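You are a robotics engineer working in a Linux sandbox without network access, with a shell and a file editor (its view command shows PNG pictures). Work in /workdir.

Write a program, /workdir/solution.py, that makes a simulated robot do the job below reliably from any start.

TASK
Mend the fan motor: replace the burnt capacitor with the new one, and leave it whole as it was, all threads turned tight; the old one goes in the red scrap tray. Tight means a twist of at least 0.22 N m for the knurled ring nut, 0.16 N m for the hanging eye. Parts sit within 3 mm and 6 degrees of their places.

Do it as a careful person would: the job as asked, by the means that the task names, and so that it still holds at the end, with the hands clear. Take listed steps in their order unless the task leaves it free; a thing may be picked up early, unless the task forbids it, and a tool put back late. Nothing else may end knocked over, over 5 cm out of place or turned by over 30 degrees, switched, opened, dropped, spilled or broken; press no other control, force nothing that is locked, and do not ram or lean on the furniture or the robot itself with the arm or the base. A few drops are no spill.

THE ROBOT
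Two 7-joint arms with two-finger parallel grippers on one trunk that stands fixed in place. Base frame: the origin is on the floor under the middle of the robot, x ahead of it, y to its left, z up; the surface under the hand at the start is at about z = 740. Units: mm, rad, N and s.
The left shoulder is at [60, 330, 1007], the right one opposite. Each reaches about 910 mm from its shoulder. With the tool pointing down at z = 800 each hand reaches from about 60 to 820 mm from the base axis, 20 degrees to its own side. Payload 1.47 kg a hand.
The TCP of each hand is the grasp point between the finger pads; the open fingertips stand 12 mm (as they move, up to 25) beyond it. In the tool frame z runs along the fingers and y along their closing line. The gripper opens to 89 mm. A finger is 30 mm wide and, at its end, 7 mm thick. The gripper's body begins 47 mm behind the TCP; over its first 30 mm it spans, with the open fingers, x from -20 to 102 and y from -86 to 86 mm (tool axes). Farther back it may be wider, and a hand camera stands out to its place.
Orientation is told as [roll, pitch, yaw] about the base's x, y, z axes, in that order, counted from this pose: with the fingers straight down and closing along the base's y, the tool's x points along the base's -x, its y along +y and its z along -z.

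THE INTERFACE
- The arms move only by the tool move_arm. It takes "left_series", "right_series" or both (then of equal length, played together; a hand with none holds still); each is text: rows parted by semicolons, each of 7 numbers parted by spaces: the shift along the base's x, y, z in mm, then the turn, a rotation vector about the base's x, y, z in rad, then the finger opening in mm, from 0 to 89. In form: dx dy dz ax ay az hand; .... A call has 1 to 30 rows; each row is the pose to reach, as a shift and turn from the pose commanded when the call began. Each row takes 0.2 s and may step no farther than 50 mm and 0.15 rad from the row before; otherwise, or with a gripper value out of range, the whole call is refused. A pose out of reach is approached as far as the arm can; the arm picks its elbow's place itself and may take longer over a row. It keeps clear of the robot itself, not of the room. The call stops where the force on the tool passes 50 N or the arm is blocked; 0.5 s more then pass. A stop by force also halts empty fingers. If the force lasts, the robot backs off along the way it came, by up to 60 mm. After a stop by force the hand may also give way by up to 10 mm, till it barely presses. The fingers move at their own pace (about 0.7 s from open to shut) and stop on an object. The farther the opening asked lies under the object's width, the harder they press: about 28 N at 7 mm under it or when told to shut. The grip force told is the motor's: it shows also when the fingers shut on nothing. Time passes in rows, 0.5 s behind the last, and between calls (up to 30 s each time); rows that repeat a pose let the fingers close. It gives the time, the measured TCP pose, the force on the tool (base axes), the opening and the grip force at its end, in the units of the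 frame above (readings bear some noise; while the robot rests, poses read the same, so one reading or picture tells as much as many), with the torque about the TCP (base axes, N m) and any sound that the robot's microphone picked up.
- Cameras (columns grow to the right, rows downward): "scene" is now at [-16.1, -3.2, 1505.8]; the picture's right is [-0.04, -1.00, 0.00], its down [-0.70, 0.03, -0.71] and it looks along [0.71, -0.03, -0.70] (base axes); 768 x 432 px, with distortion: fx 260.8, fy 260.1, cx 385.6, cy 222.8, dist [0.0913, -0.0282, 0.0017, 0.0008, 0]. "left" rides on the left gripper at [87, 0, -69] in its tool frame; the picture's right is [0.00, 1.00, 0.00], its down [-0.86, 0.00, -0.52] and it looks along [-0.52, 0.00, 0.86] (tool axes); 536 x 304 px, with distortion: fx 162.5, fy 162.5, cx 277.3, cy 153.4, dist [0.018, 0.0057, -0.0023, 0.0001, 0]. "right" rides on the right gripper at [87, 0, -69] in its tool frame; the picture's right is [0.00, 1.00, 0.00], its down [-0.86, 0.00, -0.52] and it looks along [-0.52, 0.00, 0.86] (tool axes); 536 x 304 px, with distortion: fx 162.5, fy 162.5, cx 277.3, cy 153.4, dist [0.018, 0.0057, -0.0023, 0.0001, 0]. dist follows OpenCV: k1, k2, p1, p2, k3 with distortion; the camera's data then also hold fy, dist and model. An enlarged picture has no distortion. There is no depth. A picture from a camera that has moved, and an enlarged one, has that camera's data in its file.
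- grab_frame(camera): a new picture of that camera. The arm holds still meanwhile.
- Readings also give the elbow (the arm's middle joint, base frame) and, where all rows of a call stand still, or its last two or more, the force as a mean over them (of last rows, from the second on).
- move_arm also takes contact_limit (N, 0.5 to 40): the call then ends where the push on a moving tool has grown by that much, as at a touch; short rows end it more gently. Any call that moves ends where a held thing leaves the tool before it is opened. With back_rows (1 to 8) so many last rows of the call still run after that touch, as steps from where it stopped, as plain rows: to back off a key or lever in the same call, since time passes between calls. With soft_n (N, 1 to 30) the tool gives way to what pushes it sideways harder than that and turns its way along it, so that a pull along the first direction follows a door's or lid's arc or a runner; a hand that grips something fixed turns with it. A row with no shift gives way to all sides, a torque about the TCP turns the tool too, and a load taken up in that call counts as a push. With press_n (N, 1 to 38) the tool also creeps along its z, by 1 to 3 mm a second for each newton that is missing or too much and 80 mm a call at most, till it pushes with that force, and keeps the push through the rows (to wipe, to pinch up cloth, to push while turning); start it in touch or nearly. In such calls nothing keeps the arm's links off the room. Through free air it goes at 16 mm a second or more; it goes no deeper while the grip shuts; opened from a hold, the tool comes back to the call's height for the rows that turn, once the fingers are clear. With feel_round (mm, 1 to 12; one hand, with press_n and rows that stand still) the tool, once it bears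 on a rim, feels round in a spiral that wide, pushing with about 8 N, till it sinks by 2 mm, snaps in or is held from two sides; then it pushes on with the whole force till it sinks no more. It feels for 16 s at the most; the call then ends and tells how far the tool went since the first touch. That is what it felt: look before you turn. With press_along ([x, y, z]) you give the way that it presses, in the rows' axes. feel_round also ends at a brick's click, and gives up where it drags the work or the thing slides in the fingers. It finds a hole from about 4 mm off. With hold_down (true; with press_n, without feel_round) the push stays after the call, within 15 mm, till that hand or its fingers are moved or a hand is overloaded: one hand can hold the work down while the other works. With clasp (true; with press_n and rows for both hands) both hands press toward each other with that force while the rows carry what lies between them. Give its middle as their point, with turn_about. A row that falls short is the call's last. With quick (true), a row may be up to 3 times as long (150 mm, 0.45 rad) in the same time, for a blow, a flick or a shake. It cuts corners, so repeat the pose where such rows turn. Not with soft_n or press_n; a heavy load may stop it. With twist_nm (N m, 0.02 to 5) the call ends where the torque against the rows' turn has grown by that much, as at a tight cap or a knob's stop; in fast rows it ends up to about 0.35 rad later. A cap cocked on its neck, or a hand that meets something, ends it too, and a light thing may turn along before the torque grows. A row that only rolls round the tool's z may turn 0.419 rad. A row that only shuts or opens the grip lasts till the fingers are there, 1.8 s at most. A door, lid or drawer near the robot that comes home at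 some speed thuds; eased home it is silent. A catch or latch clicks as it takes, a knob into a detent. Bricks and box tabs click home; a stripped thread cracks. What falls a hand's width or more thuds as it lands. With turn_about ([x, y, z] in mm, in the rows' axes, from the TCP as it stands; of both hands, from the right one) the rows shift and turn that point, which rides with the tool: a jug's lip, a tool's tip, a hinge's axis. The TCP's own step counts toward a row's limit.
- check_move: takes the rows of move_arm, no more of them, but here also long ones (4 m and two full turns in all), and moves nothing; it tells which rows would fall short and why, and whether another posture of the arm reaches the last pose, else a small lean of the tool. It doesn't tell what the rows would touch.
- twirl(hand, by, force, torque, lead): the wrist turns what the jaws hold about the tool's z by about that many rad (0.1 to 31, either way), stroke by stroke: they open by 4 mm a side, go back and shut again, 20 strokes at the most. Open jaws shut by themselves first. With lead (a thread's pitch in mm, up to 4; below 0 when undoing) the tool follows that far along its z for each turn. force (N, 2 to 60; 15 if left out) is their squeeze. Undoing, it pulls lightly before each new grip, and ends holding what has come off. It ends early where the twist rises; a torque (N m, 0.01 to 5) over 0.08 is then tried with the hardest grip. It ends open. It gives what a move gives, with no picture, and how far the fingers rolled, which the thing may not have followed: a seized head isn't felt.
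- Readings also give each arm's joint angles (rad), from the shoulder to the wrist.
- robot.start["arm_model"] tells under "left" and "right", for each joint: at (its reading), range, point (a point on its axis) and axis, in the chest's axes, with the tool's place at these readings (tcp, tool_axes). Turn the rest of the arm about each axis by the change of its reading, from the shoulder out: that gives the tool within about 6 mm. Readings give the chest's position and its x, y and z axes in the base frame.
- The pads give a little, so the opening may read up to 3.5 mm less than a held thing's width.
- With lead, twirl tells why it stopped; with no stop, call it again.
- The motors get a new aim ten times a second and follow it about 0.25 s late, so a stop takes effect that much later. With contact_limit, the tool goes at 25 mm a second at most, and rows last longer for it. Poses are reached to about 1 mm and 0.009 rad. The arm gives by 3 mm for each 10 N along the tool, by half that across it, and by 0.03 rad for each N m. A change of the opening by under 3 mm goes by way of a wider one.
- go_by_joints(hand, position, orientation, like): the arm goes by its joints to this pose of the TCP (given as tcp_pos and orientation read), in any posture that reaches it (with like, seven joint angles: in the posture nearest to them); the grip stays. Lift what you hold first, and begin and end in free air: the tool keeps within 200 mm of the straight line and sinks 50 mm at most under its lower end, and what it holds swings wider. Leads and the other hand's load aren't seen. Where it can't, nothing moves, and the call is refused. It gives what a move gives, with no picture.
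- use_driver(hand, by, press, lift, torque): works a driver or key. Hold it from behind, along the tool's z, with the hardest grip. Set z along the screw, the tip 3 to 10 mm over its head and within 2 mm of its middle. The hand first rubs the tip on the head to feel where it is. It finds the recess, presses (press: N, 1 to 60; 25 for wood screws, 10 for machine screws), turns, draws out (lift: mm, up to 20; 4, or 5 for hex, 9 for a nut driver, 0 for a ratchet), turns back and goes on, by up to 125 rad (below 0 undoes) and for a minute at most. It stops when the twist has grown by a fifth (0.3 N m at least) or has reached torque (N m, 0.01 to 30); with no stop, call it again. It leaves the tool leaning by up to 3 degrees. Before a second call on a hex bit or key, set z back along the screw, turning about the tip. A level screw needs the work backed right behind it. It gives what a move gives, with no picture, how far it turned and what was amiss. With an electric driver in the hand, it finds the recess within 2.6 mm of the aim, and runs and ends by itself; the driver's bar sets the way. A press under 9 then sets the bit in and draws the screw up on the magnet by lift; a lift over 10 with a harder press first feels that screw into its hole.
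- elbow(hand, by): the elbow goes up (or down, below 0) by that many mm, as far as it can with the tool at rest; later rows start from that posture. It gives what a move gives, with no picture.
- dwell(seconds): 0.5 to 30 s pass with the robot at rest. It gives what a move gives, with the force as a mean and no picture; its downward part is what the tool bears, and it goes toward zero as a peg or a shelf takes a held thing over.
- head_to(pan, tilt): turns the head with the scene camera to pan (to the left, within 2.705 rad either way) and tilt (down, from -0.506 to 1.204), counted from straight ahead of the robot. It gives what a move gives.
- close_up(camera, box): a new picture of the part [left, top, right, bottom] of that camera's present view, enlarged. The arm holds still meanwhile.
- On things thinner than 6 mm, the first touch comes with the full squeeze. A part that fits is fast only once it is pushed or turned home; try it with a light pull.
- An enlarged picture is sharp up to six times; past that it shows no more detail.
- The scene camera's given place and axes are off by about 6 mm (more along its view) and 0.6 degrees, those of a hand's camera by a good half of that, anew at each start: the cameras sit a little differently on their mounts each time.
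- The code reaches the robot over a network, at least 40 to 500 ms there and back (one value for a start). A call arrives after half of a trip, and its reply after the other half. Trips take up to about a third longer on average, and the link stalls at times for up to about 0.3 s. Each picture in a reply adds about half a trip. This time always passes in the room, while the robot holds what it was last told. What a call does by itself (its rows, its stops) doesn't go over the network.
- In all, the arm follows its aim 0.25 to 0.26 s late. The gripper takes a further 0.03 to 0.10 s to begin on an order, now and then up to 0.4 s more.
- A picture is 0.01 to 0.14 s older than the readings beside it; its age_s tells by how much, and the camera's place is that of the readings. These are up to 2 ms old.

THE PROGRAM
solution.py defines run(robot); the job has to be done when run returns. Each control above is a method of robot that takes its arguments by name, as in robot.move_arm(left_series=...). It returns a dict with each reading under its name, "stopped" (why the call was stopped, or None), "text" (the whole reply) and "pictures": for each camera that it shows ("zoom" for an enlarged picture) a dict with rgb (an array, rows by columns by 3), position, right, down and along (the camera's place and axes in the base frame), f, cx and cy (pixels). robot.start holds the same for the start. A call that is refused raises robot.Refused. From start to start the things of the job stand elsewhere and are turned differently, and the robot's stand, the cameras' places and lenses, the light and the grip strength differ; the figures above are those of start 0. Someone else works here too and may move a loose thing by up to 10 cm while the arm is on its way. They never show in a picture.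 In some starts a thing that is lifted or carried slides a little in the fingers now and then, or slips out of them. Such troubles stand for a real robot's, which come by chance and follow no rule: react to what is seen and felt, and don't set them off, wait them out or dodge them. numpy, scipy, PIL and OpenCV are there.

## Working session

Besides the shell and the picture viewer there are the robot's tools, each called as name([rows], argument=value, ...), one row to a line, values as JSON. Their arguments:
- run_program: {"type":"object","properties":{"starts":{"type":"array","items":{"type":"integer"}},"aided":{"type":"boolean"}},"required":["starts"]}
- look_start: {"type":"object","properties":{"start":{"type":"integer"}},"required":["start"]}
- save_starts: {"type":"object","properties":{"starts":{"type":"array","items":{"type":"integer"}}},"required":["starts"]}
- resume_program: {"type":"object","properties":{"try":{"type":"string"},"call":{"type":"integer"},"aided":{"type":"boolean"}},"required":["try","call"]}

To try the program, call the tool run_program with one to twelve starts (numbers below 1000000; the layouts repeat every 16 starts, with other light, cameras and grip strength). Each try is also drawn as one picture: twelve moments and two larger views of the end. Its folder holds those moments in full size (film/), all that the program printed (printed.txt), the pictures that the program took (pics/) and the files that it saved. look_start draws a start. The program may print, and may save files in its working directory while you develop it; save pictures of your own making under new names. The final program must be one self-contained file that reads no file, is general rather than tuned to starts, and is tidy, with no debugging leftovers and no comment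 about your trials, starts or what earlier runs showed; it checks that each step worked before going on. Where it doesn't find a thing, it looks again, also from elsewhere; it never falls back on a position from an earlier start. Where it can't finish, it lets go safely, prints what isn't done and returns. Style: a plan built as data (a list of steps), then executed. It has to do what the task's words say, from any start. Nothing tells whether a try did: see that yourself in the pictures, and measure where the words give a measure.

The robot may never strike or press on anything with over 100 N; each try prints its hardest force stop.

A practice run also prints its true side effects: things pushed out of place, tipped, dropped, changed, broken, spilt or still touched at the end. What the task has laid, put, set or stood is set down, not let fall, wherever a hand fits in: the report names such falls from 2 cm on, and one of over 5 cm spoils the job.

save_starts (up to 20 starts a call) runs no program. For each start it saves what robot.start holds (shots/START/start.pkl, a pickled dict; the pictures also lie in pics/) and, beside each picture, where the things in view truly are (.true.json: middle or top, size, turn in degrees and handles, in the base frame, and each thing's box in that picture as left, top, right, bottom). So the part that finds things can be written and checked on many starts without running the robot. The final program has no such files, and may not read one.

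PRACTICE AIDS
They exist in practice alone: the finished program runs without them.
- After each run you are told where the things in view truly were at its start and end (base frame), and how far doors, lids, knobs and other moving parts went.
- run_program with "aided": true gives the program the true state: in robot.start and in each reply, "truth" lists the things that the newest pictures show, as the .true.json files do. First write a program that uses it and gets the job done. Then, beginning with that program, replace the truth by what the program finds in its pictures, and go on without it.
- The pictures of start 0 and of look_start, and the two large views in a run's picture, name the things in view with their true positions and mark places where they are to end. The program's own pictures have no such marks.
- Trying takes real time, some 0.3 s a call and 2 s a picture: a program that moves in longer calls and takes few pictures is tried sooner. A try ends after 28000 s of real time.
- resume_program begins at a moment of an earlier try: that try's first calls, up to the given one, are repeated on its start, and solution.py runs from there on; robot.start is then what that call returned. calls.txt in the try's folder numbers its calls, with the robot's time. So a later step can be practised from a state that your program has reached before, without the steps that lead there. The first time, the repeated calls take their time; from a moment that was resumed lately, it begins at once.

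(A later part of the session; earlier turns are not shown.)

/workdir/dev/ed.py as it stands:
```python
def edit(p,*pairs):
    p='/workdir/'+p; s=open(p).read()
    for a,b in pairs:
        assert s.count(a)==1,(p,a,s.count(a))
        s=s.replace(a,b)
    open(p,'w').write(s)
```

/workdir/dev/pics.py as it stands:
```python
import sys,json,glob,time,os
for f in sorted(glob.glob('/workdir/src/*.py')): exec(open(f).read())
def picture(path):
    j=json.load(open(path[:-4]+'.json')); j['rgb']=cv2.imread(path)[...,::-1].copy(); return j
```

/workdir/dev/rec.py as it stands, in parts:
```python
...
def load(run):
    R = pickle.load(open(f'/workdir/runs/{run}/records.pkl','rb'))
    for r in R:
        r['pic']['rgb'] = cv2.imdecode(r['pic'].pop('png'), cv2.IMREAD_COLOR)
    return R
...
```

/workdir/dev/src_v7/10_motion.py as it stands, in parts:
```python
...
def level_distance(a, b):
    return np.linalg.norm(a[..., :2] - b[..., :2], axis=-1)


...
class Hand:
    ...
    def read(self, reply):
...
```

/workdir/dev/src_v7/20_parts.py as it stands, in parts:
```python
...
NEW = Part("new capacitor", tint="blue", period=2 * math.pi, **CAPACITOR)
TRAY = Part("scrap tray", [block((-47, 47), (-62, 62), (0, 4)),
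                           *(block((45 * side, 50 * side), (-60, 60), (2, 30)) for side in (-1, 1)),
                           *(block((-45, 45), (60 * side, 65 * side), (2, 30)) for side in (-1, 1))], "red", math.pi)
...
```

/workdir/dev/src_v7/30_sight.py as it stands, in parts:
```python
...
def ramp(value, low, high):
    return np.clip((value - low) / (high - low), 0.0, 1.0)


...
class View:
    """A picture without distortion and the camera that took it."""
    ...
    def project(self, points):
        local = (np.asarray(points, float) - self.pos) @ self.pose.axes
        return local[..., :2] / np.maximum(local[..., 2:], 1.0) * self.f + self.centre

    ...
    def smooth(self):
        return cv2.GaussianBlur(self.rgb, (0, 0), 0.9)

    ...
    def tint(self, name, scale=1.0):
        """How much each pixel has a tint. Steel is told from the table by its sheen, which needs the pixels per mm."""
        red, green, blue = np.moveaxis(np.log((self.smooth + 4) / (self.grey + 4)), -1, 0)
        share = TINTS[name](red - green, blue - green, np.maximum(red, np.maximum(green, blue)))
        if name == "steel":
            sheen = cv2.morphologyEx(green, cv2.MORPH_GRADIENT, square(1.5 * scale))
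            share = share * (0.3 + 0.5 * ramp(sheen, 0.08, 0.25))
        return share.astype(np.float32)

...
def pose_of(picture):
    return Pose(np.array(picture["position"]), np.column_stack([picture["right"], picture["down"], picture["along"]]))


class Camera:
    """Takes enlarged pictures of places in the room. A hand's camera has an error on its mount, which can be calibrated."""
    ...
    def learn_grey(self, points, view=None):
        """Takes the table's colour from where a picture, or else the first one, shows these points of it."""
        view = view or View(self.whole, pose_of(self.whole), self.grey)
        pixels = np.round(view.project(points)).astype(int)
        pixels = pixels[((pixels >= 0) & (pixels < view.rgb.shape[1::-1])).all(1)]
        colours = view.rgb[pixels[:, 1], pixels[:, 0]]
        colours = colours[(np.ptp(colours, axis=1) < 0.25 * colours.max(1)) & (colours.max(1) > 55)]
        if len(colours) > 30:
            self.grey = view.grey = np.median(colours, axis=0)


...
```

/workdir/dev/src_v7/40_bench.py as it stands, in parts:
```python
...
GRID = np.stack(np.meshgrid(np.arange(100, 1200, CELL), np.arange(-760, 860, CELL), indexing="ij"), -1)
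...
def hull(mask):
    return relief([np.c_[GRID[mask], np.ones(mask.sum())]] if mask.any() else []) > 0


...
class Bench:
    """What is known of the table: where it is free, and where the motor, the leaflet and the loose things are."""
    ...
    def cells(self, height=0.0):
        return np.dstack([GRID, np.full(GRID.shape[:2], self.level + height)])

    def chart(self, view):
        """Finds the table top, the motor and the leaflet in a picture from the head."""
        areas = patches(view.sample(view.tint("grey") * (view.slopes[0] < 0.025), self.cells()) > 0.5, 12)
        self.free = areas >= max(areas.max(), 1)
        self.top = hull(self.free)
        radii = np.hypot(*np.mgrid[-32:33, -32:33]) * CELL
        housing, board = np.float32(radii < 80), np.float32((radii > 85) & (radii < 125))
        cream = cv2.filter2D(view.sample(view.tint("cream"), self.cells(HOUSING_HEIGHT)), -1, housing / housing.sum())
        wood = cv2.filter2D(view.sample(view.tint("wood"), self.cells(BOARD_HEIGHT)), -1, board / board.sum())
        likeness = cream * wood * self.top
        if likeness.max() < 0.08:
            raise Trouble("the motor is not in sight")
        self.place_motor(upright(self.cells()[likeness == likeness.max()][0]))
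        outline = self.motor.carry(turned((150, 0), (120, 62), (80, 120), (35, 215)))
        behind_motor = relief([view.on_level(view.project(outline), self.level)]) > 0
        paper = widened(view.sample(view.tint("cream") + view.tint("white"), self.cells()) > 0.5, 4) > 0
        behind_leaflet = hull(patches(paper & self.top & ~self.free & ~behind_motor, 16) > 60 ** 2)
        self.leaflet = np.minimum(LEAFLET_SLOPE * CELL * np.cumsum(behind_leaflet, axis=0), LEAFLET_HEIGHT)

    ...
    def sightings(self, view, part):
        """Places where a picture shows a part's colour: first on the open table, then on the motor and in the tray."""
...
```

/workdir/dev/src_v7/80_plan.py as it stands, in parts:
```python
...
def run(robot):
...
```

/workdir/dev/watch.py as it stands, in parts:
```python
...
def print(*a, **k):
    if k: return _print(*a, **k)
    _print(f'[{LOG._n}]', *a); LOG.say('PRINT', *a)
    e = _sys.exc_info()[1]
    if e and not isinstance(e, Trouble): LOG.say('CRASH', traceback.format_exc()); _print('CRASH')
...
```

save_starts(starts=[1020,1021,1022,1023,1024,1025,1026,1027,1028,1029,1030,1031,1032,1033,1034,1035,1036,1037,1038,1039])

```text
shots/1020: start.pkl, pics/000_scene.true.json, pics/000_right.true.json, pics/000_left.true.json
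shots/1021: start.pkl, pics/000_scene.true.json, pics/000_right.true.json, pics/000_left.true.json
shots/1022: start.pkl, pics/000_scene.true.json, pics/000_right.true.json, pics/000_left.true.json
shots/1023: start.pkl, pics/000_scene.true.json, pics/000_right.true.json, pics/000_left.true.json
shots/1024: start.pkl, pics/000_scene.true.json, pics/000_right.true.json, pics/000_left.true.json
shots/1025: start.pkl, pics/000_scene.true.json, pics/000_right.true.json, pics/000_left.true.json
shots/1026: start.pkl, pics/000_scene.true.json, pics/000_right.true.json, pics/000_left.true.json
shots/1027: start.pkl, pics/000_scene.true.json, pics/000_right.true.json, pics/000_left.true.json
shots/1028: start.pkl, pics/000_scene.true.json, pics/000_right.true.json, pics/000_left.true.json
shots/1029: start.pkl, pics/000_scene.true.json, pics/000_right.true.json, pics/000_left.true.json
shots/1030: start.pkl, pics/000_scene.true.json, pics/000_right.true.json, pics/000_left.true.json
shots/1031: start.pkl, pics/000_scene.true.json, pics/000_right.true.json, pics/000_left.true.json
shots/1032: start.pkl, pics/000_scene.true.json, pics/000_right.true.json, pics/000_left.true.json
shots/1033: start.pkl, pics/000_scene.true.json, pics/000_right.true.json, pics/000_left.true.json
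shots/1034: start.pkl, pics/000_scene.true.json, pics/000_right.true.json, pics/000_left.true.json
shots/1035: start.pkl, pics/000_scene.true.json, pics/000_right.true.json, pics/000_left.true.json
shots/1036: start.pkl, pics/000_scene.true.json, pics/000_right.true.json, pics/000_left.true.json
shots/1037: start.pkl, pics/000_scene.true.json, pics/000_right.true.json, pics/000_left.true.json
shots/1038: start.pkl, pics/000_scene.true.json, pics/000_right.true.json, pics/000_left.true.json
shots/1039: start.pkl, pics/000_scene.true.json, pics/000_right.true.json, pics/000_left.true.json
```

save_starts(starts=[1040,1041,1042,1043,1044,1045,1046,1047,1048,1049,1050,1051,1052,1053,1054,1055,1056,1057,1058,1059])

```text
shots/1040: start.pkl, pics/000_scene.true.json, pics/000_right.true.json, pics/000_left.true.json
shots/1041: start.pkl, pics/000_scene.true.json, pics/000_right.true.json, pics/000_left.true.json
shots/1042: start.pkl, pics/000_scene.true.json, pics/000_right.true.json, pics/000_left.true.json
shots/1043: start.pkl, pics/000_scene.true.json, pics/000_right.true.json, pics/000_left.true.json
shots/1044: start.pkl, pics/000_scene.true.json, pics/000_right.true.json, pics/000_left.true.json
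shots/1045: start.pkl, pics/000_scene.true.json, pics/000_right.true.json, pics/000_left.true.json
shots/1046: start.pkl, pics/000_scene.true.json, pics/000_right.true.json, pics/000_left.true.json
shots/1047: start.pkl, pics/000_scene.true.json, pics/000_right.true.json, pics/000_left.true.json
shots/1048: start.pkl, pics/000_scene.true.json, pics/000_right.true.json, pics/000_left.true.json
shots/1049: start.pkl, pics/000_scene.true.json, pics/000_right.true.json, pics/000_left.true.json
shots/1050: start.pkl, pics/000_scene.true.json, pics/000_right.true.json, pics/000_left.true.json
shots/1051: start.pkl, pics/000_scene.true.json, pics/000_right.true.json, pics/000_left.true.json
shots/1052: start.pkl, pics/000_scene.true.json, pics/000_right.true.json, pics/000_left.true.json
shots/1053: start.pkl, pics/000_scene.true.json, pics/000_right.true.json, pics/000_left.true.json
shots/1054: start.pkl, pics/000_scene.true.json, pics/000_right.true.json, pics/000_left.true.json
shots/1055: start.pkl, pics/000_scene.true.json, pics/000_right.true.json, pics/000_left.true.json
shots/1056: start.pkl, pics/000_scene.true.json, pics/000_right.true.json, pics/000_left.true.json
shots/1057: start.pkl, pics/000_scene.true.json, pics/000_right.true.json, pics/000_left.true.json
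shots/1058: start.pkl, pics/000_scene.true.json, pics/000_right.true.json, pics/000_left.true.json
shots/1059: start.pkl, pics/000_scene.true.json, pics/000_right.true.json, pics/000_left.true.json
```

save_starts(starts=[1060,1061,1062,1063,1064,1065,1066,1067,1068,1069,1070,1071,1072,1073,1074,1075,1076,1077,1078,1079])

```text
shots/1060: start.pkl, pics/000_scene.true.json, pics/000_right.true.json, pics/000_left.true.json
shots/1061: start.pkl, pics/000_scene.true.json, pics/000_right.true.json, pics/000_left.true.json
shots/1062: start.pkl, pics/000_scene.true.json, pics/000_right.true.json, pics/000_left.true.json
shots/1063: start.pkl, pics/000_scene.true.json, pics/000_right.true.json, pics/000_left.true.json
shots/1064: start.pkl, pics/000_scene.true.json, pics/000_right.true.json, pics/000_left.true.json
shots/1065: start.pkl, pics/000_scene.true.json, pics/000_right.true.json, pics/000_left.true.json
shots/1066: start.pkl, pics/000_scene.true.json, pics/000_right.true.json, pics/000_left.true.json
shots/1067: start.pkl, pics/000_scene.true.json, pics/000_right.true.json, pics/000_left.true.json
shots/1068: start.pkl, pics/000_scene.true.json, pics/000_right.true.json, pics/000_left.true.json
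shots/1069: start.pkl, pics/000_scene.true.json, pics/000_right.true.json, pics/000_left.true.json
shots/1070: start.pkl, pics/000_scene.true.json, pics/000_right.true.json, pics/000_left.true.json
shots/1071: start.pkl, pics/000_scene.true.json, pics/000_right.true.json, pics/000_left.true.json
shots/1072: start.pkl, pics/000_scene.true.json, pics/000_right.true.json, pics/000_left.true.json
shots/1073: start.pkl, pics/000_scene.true.json, pics/000_right.true.json, pics/000_left.true.json
shots/1074: start.pkl, pics/000_scene.true.json, pics/000_right.true.json, pics/000_left.true.json
shots/1075: start.pkl, pics/000_scene.true.json, pics/000_right.true.json, pics/000_left.true.json
shots/1076: start.pkl, pics/000_scene.true.json, pics/000_right.true.json, pics/000_left.true.json
shots/1077: start.pkl, pics/000_scene.true.json, pics/000_right.true.json, pics/000_left.true.json
shots/1078: start.pkl, pics/000_scene.true.json, pics/000_right.true.json, pics/000_left.true.json
shots/1079: start.pkl, pics/000_scene.true.json, pics/000_right.true.json, pics/000_left.true.json
```

save_starts(starts=[1080,1081,1082,1083,1084,1085,1086,1087,1088,1089,1090,1091,1092,1093,1094,1095,1096,1097,1098,1099])

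```text
shots/1080: start.pkl, pics/000_scene.true.json, pics/000_right.true.json, pics/000_left.true.json
shots/1081: start.pkl, pics/000_scene.true.json, pics/000_right.true.json, pics/000_left.true.json
shots/1082: start.pkl, pics/000_scene.true.json, pics/000_right.true.json, pics/000_left.true.json
shots/1083: start.pkl, pics/000_scene.true.json, pics/000_right.true.json, pics/000_left.true.json
shots/1084: start.pkl, pics/000_scene.true.json, pics/000_right.true.json, pics/000_left.true.json
shots/1085: start.pkl, pics/000_scene.true.json, pics/000_right.true.json, pics/000_left.true.json
shots/1086: start.pkl, pics/000_scene.true.json, pics/000_right.true.json, pics/000_left.true.json
shots/1087: start.pkl, pics/000_scene.true.json, pics/000_right.true.json, pics/000_left.true.json
shots/1088: start.pkl, pics/000_scene.true.json, pics/000_right.true.json, pics/000_left.true.json
shots/1089: start.pkl, pics/000_scene.true.json, pics/000_right.true.json, pics/000_left.true.json
shots/1090: start.pkl, pics/000_scene.true.json, pics/000_right.true.json, pics/000_left.true.json
shots/1091: start.pkl, pics/000_scene.true.json, pics/000_right.true.json, pics/000_left.true.json
shots/1092: start.pkl, pics/000_scene.true.json, pics/000_right.true.json, pics/000_left.true.json
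shots/1093: start.pkl, pics/000_scene.true.json, pics/000_right.true.json, pics/000_left.true.json
shots/1094: start.pkl, pics/000_scene.true.json, pics/000_right.true.json, pics/000_left.true.json
shots/1095: start.pkl, pics/000_scene.true.json, pics/000_right.true.json, pics/000_left.true.json
shots/1096: start.pkl, pics/000_scene.true.json, pics/000_right.true.json, pics/000_left.true.json
shots/1097: start.pkl, pics/000_scene.true.json, pics/000_right.true.json, pics/000_left.true.json
shots/1098: start.pkl, pics/000_scene.true.json, pics/000_right.true.json, pics/000_left.true.json
shots/1099: start.pkl, pics/000_scene.true.json, pics/000_right.true.json, pics/000_left.true.json
```

save_starts(starts=[1100,1101,1102,1103,1104,1105,1106,1107,1108,1109,1110,1111,1112,1113,1114,1115,1116,1117,1118,1119])

```text
shots/1100: start.pkl, pics/000_scene.true.json, pics/000_right.true.json, pics/000_left.true.json
shots/1101: start.pkl, pics/000_scene.true.json, pics/000_right.true.json, pics/000_left.true.json
shots/1102: start.pkl, pics/000_scene.true.json, pics/000_right.true.json, pics/000_left.true.json
shots/1103: start.pkl, pics/000_scene.true.json, pics/000_right.true.json, pics/000_left.true.json
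shots/1104: start.pkl, pics/000_scene.true.json, pics/000_right.true.json, pics/000_left.true.json
shots/1105: start.pkl, pics/000_scene.true.json, pics/000_right.true.json, pics/000_left.true.json
shots/1106: start.pkl, pics/000_scene.true.json, pics/000_right.true.json, pics/000_left.true.json
shots/1107: start.pkl, pics/000_scene.true.json, pics/000_right.true.json, pics/000_left.true.json
shots/1108: start.pkl, pics/000_scene.true.json, pics/000_right.true.json, pics/000_left.true.json
shots/1109: start.pkl, pics/000_scene.true.json, pics/000_right.true.json, pics/000_left.true.json
shots/1110: start.pkl, pics/000_scene.true.json, pics/000_right.true.json, pics/000_left.true.json
shots/1111: start.pkl, pics/000_scene.true.json, pics/000_right.true.json, pics/000_left.true.json
shots/1112: start.pkl, pics/000_scene.true.json, pics/000_right.true.json, pics/000_left.true.json
shots/1113: start.pkl, pics/000_scene.true.json, pics/000_right.true.json, pics/000_left.true.json
shots/1114: start.pkl, pics/000_scene.true.json, pics/000_right.true.json, pics/000_left.true.json
shots/1115: start.pkl, pics/000_scene.true.json, pics/000_right.true.json, pics/000_left.true.json
shots/1116: start.pkl, pics/000_scene.true.json, pics/000_right.true.json, pics/000_left.true.json
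shots/1117: start.pkl, pics/000_scene.true.json, pics/000_right.true.json, pics/000_left.true.json
shots/1118: start.pkl, pics/000_scene.true.json, pics/000_right.true.json, pics/000_left.true.json
shots/1119: start.pkl, pics/000_scene.true.json, pics/000_right.true.json, pics/000_left.true.json
```

save_starts(starts=[1120,1121,1122,1123,1124,1125,1126,1127,1128,1129,1130,1131,1132,1133,1134,1135,1136,1137,1138,1139])

```text
shots/1120: start.pkl, pics/000_scene.true.json, pics/000_right.true.json, pics/000_left.true.json
shots/1121: start.pkl, pics/000_scene.true.json, pics/000_right.true.json, pics/000_left.true.json
shots/1122: start.pkl, pics/000_scene.true.json, pics/000_right.true.json, pics/000_left.true.json
shots/1123: start.pkl, pics/000_scene.true.json, pics/000_right.true.json, pics/000_left.true.json
shots/1124: start.pkl, pics/000_scene.true.json, pics/000_right.true.json, pics/000_left.true.json
shots/1125: start.pkl, pics/000_scene.true.json, pics/000_right.true.json, pics/000_left.true.json
shots/1126: start.pkl, pics/000_scene.true.json, pics/000_right.true.json, pics/000_left.true.json
shots/1127: start.pkl, pics/000_scene.true.json, pics/000_right.true.json, pics/000_left.true.json
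shots/1128: start.pkl, pics/000_scene.true.json, pics/000_right.true.json, pics/000_left.true.json
shots/1129: start.pkl, pics/000_scene.true.json, pics/000_right.true.json, pics/000_left.true.json
shots/1130: start.pkl, pics/000_scene.true.json, pics/000_right.true.json, pics/000_left.true.json
shots/1131: start.pkl, pics/000_scene.true.json, pics/000_right.true.json, pics/000_left.true.json
shots/1132: start.pkl, pics/000_scene.true.json, pics/000_right.true.json, pics/000_left.true.json
shots/1133: start.pkl, pics/000_scene.true.json, pics/000_right.true.json, pics/000_left.true.json
shots/1134: start.pkl, pics/000_scene.true.json, pics/000_right.true.json, pics/000_left.true.json
shots/1135: start.pkl, pics/000_scene.true.json, pics/000_right.true.json, pics/000_left.true.json
shots/1136: start.pkl, pics/000_scene.true.json, pics/000_right.true.json, pics/000_left.true.json
shots/1137: start.pkl, pics/000_scene.true.json, pics/000_right.true.json, pics/000_left.true.json
shots/1138: start.pkl, pics/000_scene.true.json, pics/000_right.true.json, pics/000_left.true.json
shots/1139: start.pkl, pics/000_scene.true.json, pics/000_right.true.json, pics/000_left.true.json
```

save_starts(starts=[1140,1141,1142,1143,1144,1145,1146,1147,1148,1149,1150,1151,1152,1153,1154,1155,1156,1157,1158,1159])

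```text
shots/1140: start.pkl, pics/000_scene.true.json, pics/000_right.true.json, pics/000_left.true.json
shots/1141: start.pkl, pics/000_scene.true.json, pics/000_right.true.json, pics/000_left.true.json
shots/1142: start.pkl, pics/000_scene.true.json, pics/000_right.true.json, pics/000_left.true.json
shots/1143: start.pkl, pics/000_scene.true.json, pics/000_right.true.json, pics/000_left.true.json
shots/1144: start.pkl, pics/000_scene.true.json, pics/000_right.true.json, pics/000_left.true.json
shots/1145: start.pkl, pics/000_scene.true.json, pics/000_right.true.json, pics/000_left.true.json
shots/1146: start.pkl, pics/000_scene.true.json, pics/000_right.true.json, pics/000_left.true.json
shots/1147: start.pkl, pics/000_scene.true.json, pics/000_right.true.json, pics/000_left.true.json
shots/1148: start.pkl, pics/000_scene.true.json, pics/000_right.true.json, pics/000_left.true.json
shots/1149: start.pkl, pics/000_scene.true.json, pics/000_right.true.json, pics/000_left.true.json
shots/1150: start.pkl, pics/000_scene.true.json, pics/000_right.true.json, pics/000_left.true.json
shots/1151: start.pkl, pics/000_scene.true.json, pics/000_right.true.json, pics/000_left.true.json
shots/1152: start.pkl, pics/000_scene.true.json, pics/000_right.true.json, pics/000_left.true.json
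shots/1153: start.pkl, pics/000_scene.true.json, pics/000_right.true.json, pics/000_left.true.json
shots/1154: start.pkl, pics/000_scene.true.json, pics/000_right.true.json, pics/000_left.true.json
shots/1155: start.pkl, pics/000_scene.true.json, pics/000_right.true.json, pics/000_left.true.json
shots/1156: start.pkl, pics/000_scene.true.json, pics/000_right.true.json, pics/000_left.true.json
shots/1157: start.pkl, pics/000_scene.true.json, pics/000_right.true.json, pics/000_left.true.json
shots/1158: start.pkl, pics/000_scene.true.json, pics/000_right.true.json, pics/000_left.true.json
shots/1159: start.pkl, pics/000_scene.true.json, pics/000_right.true.json, pics/000_left.true.json
```

```bash
cd /workdir; cat > dev/casts.py <<'E'
exec(open('/workdir/dev/pics.py').read())
import pickle
dirs={int(d.split('/')[-2]):d for d in glob.glob('/workdir/shots/*/pics')}
for d in glob.glob('/workdir/runs/*/pics'): dirs.setdefault(int(d.split('start')[1].split('/')[0]),d)
b=Bench(); pts=b.cells()[60:175:2, 110:290:2].reshape(-1,3)
out={}
for s,d in sorted(dirs.items()):
    for cam in ('scene','left','right'):
        if not os.path.exists(f'{d}/000_{cam}.png'): continue
        p=picture(f'{d}/000_{cam}.png'); p.setdefault('f',p.get('fx'))
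        v=View(p,pose_of(p),None)
        px=np.round(v.project(pts)).astype(int); px=px[((px>=0)&(px<v.rgb.shape[1::-1])).all(1)]
        c=v.smooth[px[:,1],px[:,0]]; c=c[c.max(1)>55]
        if len(c)<30: out[s,cam]=None; continue
        L=np.log(c+4); F=np.c_[L[:,0]-L[:,1],L[:,2]-L[:,1],L[:,1]/6][::max(1,len(c)//600)]
        D=(np.linalg.norm(F[:,None]-F[None],axis=2)<0.03); k=D.sum(1).argmax()
        mode=np.median(c[::max(1,len(c)//600)][D[k]],0)
        out[s,cam]=(mode,np.median(c,0),len(c),D[k].mean())
pickle.dump(out,open('/tmp/casts.pkl','wb'))
for cam in ('scene','left','right'):
    rows=[(s,*o) for (s,c),o in out.items() if c==cam and o]
    M=np.array([r[1] for r in rows]); S=np.array([r[0] for r in rows]); L=np.log(M+4)
    rb=L[:,0]-L[:,2]; gm=L[:,1]-(L[:,0]+L[:,2])/2; v=M.max(1); sat=np.ptp(M,axis=1)/v
    print(cam,len(rows),'none',[s for (s,c),o in out.items() if c==cam and not o],'min n',min(r[3] for r in rows))
    for name,a in (('r-b',rb),('g',gm),('v',v),('sat',sat)):
        o=np.argsort(a); print('  ',name,np.percentile(a,[5,50,95]).round(2),'low',[(int(S[i]),round(float(a[i]),2)) for i in o[:4]],'high',[(int(S[i]),round(float(a[i]),2)) for i in o[-6:]])
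E
python3 dev/casts.py
```

```text
scene 255 none [] min n 5000
   r-b [-0.07  0.04  0.15] low [(28, -0.16), (1119, -0.14), (1054, -0.12), (1004, -0.11)] high [(1107, 0.17), (1122, 0.18), (1124, 0.19), (1059, 0.19), (30, 0.19), (91, 0.33)]
   g [0.04 0.05 0.07] low [(1081, 0.02), (1053, 0.02), (1154, 0.02), (1124, 0.03)] high [(54, 0.08), (41, 0.08), (1028, 0.08), (1067, 0.09), (1066, 0.09), (14, 0.09)]
   v [111.31 134.63 154.91] low [(43, 99.87), (1046, 101.23), (68, 103.9), (1051, 106.86)] high [(54, 158.65), (1059, 164.15), (91, 168.19), (1138, 168.81), (1089, 182.27), (1034, 197.06)]
   sat [0.05 0.08 0.15] low [(1053, 0.03), (34, 0.03), (79, 0.04), (1144, 0.04)] high [(1079, 0.16), (1122, 0.17), (1124, 0.17), (1059, 0.18), (30, 0.18), (91, 0.28)]
left 255 none [] min n 4522
   r-b [-0.07  0.04  0.12] low [(81, -0.28), (1054, -0.15), (48, -0.11), (1056, -0.11)] high [(1127, 0.15), (1066, 0.16), (91, 0.16), (14, 0.16), (1060, 0.16), (1140, 0.25)]
   g [0.03 0.05 0.08] low [(67, 0.0), (1140, 0.01), (1068, 0.02), (1089, 0.02)] high [(45, 0.08), (1149, 0.08), (97, 0.08), (1127, 0.08), (1093, 0.09), (81, 0.12)]
   v [113.52 139.52 161.43] low [(1022, 86.49), (43, 98.56), (21, 106.87), (1097, 107.02)] high [(97, 166.89), (1039, 167.67), (81, 171.22), (1098, 176.98), (1113, 187.86), (32, 198.22)]
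   sat [0.04 0.08 0.13] low [(1068, 0.03), (1145, 0.03), (1089, 0.03), (70, 0.03)] high [(91, 0.15), (14, 0.15), (1127, 0.15), (1060, 0.15), (1140, 0.22), (81, 0.25)]
right 255 none [] min n 4864
   r-b [-0.08  0.04  0.14] low [(1076, -0.12), (1054, -0.12), (1081, -0.11), (1155, -0.11)] high [(1102, 0.17), (91, 0.17), (1116, 0.17), (1127, 0.17), (1098, 0.18), (97, 0.18)]
   g [0.03 0.05 0.07] low [(1076, -0.03), (1145, 0.02), (1158, 0.02), (77, 0.02)] high [(1057, 0.08), (40, 0.08), (1063, 0.08), (1022, 0.08), (1046, 0.09), (41, 0.09)]
   v [118.03 140.12 161.37] low [(18, 107.14), (33, 107.22), (1011, 109.36), (1043, 112.22)] high [(1143, 167.26), (24, 172.1), (1120, 172.57), (44, 173.69), (1153, 175.13), (67, 193.98)]
   sat [0.05 0.08 0.14] low [(1068, 0.03), (1126, 0.03), (1135, 0.03), (66, 0.04)] high [(1102, 0.16), (1116, 0.16), (91, 0.16), (1127, 0.16), (1098, 0.17), (97, 0.17)]
```

```bash
cd /workdir; cat > dev/chart_test.py <<'E'
exec(open('/workdir/dev/pics.py').read())
from multiprocessing import Pool
import collections
cv2.setNumThreads(1)
runs=sorted(glob.glob('/workdir/runs/04[58]_start*'))
def chart(p):
    cam=Camera.__new__(Camera); cam.grey=np.full(3,128.,np.float32); b=Bench()
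    view=View(p,pose_of(p),cam.grey)
    cam.learn_grey(b.cells()[40:175:4, 90:290:4].reshape(-1,3),view)
    b.chart(view)
    s={part.name:next(iter(b.sightings(view,part)),np.zeros(3)) for part in (NEW,TRAY)}
    return b,s,cam.grey
CASES=[(v,rb,g) for v in (75,135,175,200,215) for rb,g in ((-0.35,0.1),(-0.15,0),(0.04,0.05),(0.2,0.1),(0.4,0.03))]
def one(run):
    p=picture(run+'/pics/006_zoom.png'); out=[]
    try: b0,s0,g0=chart(p)
    except Trouble: return [(run[-7:],'base','FAIL')]
    if (p['rgb'].max(2)>252).mean()>0.04: return []
    for v,rb,g in CASES:
        want=np.exp([rb/2,g,-rb/2]); want*=v/want.max()
        q=dict(p,rgb=np.uint8(np.clip(p['rgb']*(want/g0),0,255)))
        try: b,s,_=chart(q)
        except Trouble: out.append((run[-7:],(v,rb),'motor')); continue
        bad=[]
        if level_distance(b.motor.pos,b0.motor.pos)>25: bad.append('place')
        if ((b0.leaflet>100)&(b.leaflet<b0.leaflet-60)).sum()>0.25*(b0.leaflet>100).sum(): bad.append('leaflet-')
        if (b.leaflet>0).sum()>1.5*(b0.leaflet>0).sum(): bad.append('leaflet+')
        if not 0.85<b.free.sum()/b0.free.sum()<1.12: bad.append('free')
        bad+=[k[:3] for k in s if level_distance(s[k],s0[k])>25]
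        out.append((run[-7:],(v,rb),' '.join(bad)))
    return out
with Pool(2) as p: res=sum(p.map(one,runs),[])
C=collections.defaultdict(collections.Counter)
for r,c,bad in res: C[c][bad or 'ok']+=1
for c in C:
    if list(C[c])!=['ok']: print(c,dict(C[c]))
print(len(res),sum(not r[2] for r in res))
E
time python3 dev/chart_test.py
```

```text
Still running in the background as job /tmp/bash_jobs.1000/d4b6c7fe2293 (pid 16205).
```

```bash
top -bn1 | head -12; cat /tmp/bash_jobs.1000/d4b6c7fe2293/stdout /tmp/bash_jobs.1000/d4b6c7fe2293/stderr | tail
```

```text
top - 09:30:53 up 16:19,  0 users,  load average: 1.10, 1.63, 1.03
Tasks: 73 total, 1 running, 72 sleep, 0 d-sleep, 0 stopped, 0 zombie
%Cpu(s):  2.3 us,  7.0 sy,  0.0 ni, 88.4 id,  0.0 wa,  0.0 hi,  0.0 si,  2.3 st 
MiB Mem :   3987.3 total,   3364.4 free,    379.9 used,    490.3 buff/cache     
MiB Swap:      0.0 total,      0.0 free,      0.0 used.   3607.3 avail Mem 

  PID USER      PR  NI    VIRT    RES    SHR S  %CPU  %MEM     TIME+ COMMAND
  440 root      20   0   21192  14560   5544 S  19.6   0.4  10:44.36 python3.13
16332 agent     20   0    8484   5580   3324 R   4.9   0.1   0:00.01 top
    1 root      10 -10   69660  14616   9992 S   0.0   0.4   6:16.70 process_a+
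    2 root      20   0       0      0      0 S   0.0   0.0   0:00.01 kthreadd
    3 root      20   0       0      0      0 S   0.0   0.0   0:00.00 pool_work+
(215, -0.15) {'ok': 22, 'leaflet-': 1}
(215, 0.04) {'leaflet-': 23}
(215, 0.2) {'leaflet-': 23}
(215, 0.4) {'place leaflet- free new scr': 5, 'motor': 17, 'place leaflet- leaflet+ free new scr': 1}
base {'FAIL': 1}
576 218

real	9m58.940s
user	17m47.716s
sys	0m21.615s
```

```bash
cat /tmp/bash_jobs.1000/d4b6c7fe2293/stdout | cut -c1-220
```

```text
(75, -0.35) {'motor': 23}
(75, 0.04) {'ok': 22, 'free': 1}
(75, 0.2) {'ok': 22, 'free': 1}
(75, 0.4) {'motor': 23}
(135, -0.35) {'motor': 23}
(135, 0.4) {'motor': 23}
(175, -0.35) {'motor': 23}
(175, 0.04) {'leaflet-': 20, 'ok': 3}
(175, 0.2) {'ok': 11, 'leaflet-': 11, 'leaflet+': 1}
(175, 0.4) {'motor': 22, 'place leaflet- free new scr': 1}
(200, -0.35) {'motor': 23}
(200, 0.04) {'leaflet-': 23}
(200, 0.2) {'leaflet-': 23}
(200, 0.4) {'motor': 23}
(215, -0.35) {'free': 4, 'motor': 17, 'leaflet+': 1, 'leaflet- free new scr': 1}
(215, -0.15) {'ok': 22, 'leaflet-': 1}
(215, 0.04) {'leaflet-': 23}
(215, 0.2) {'leaflet-': 23}
(215, 0.4) {'place leaflet- free new scr': 5, 'motor': 17, 'place leaflet- leaflet+ free new scr': 1}
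base {'FAIL': 1}
576 218
```

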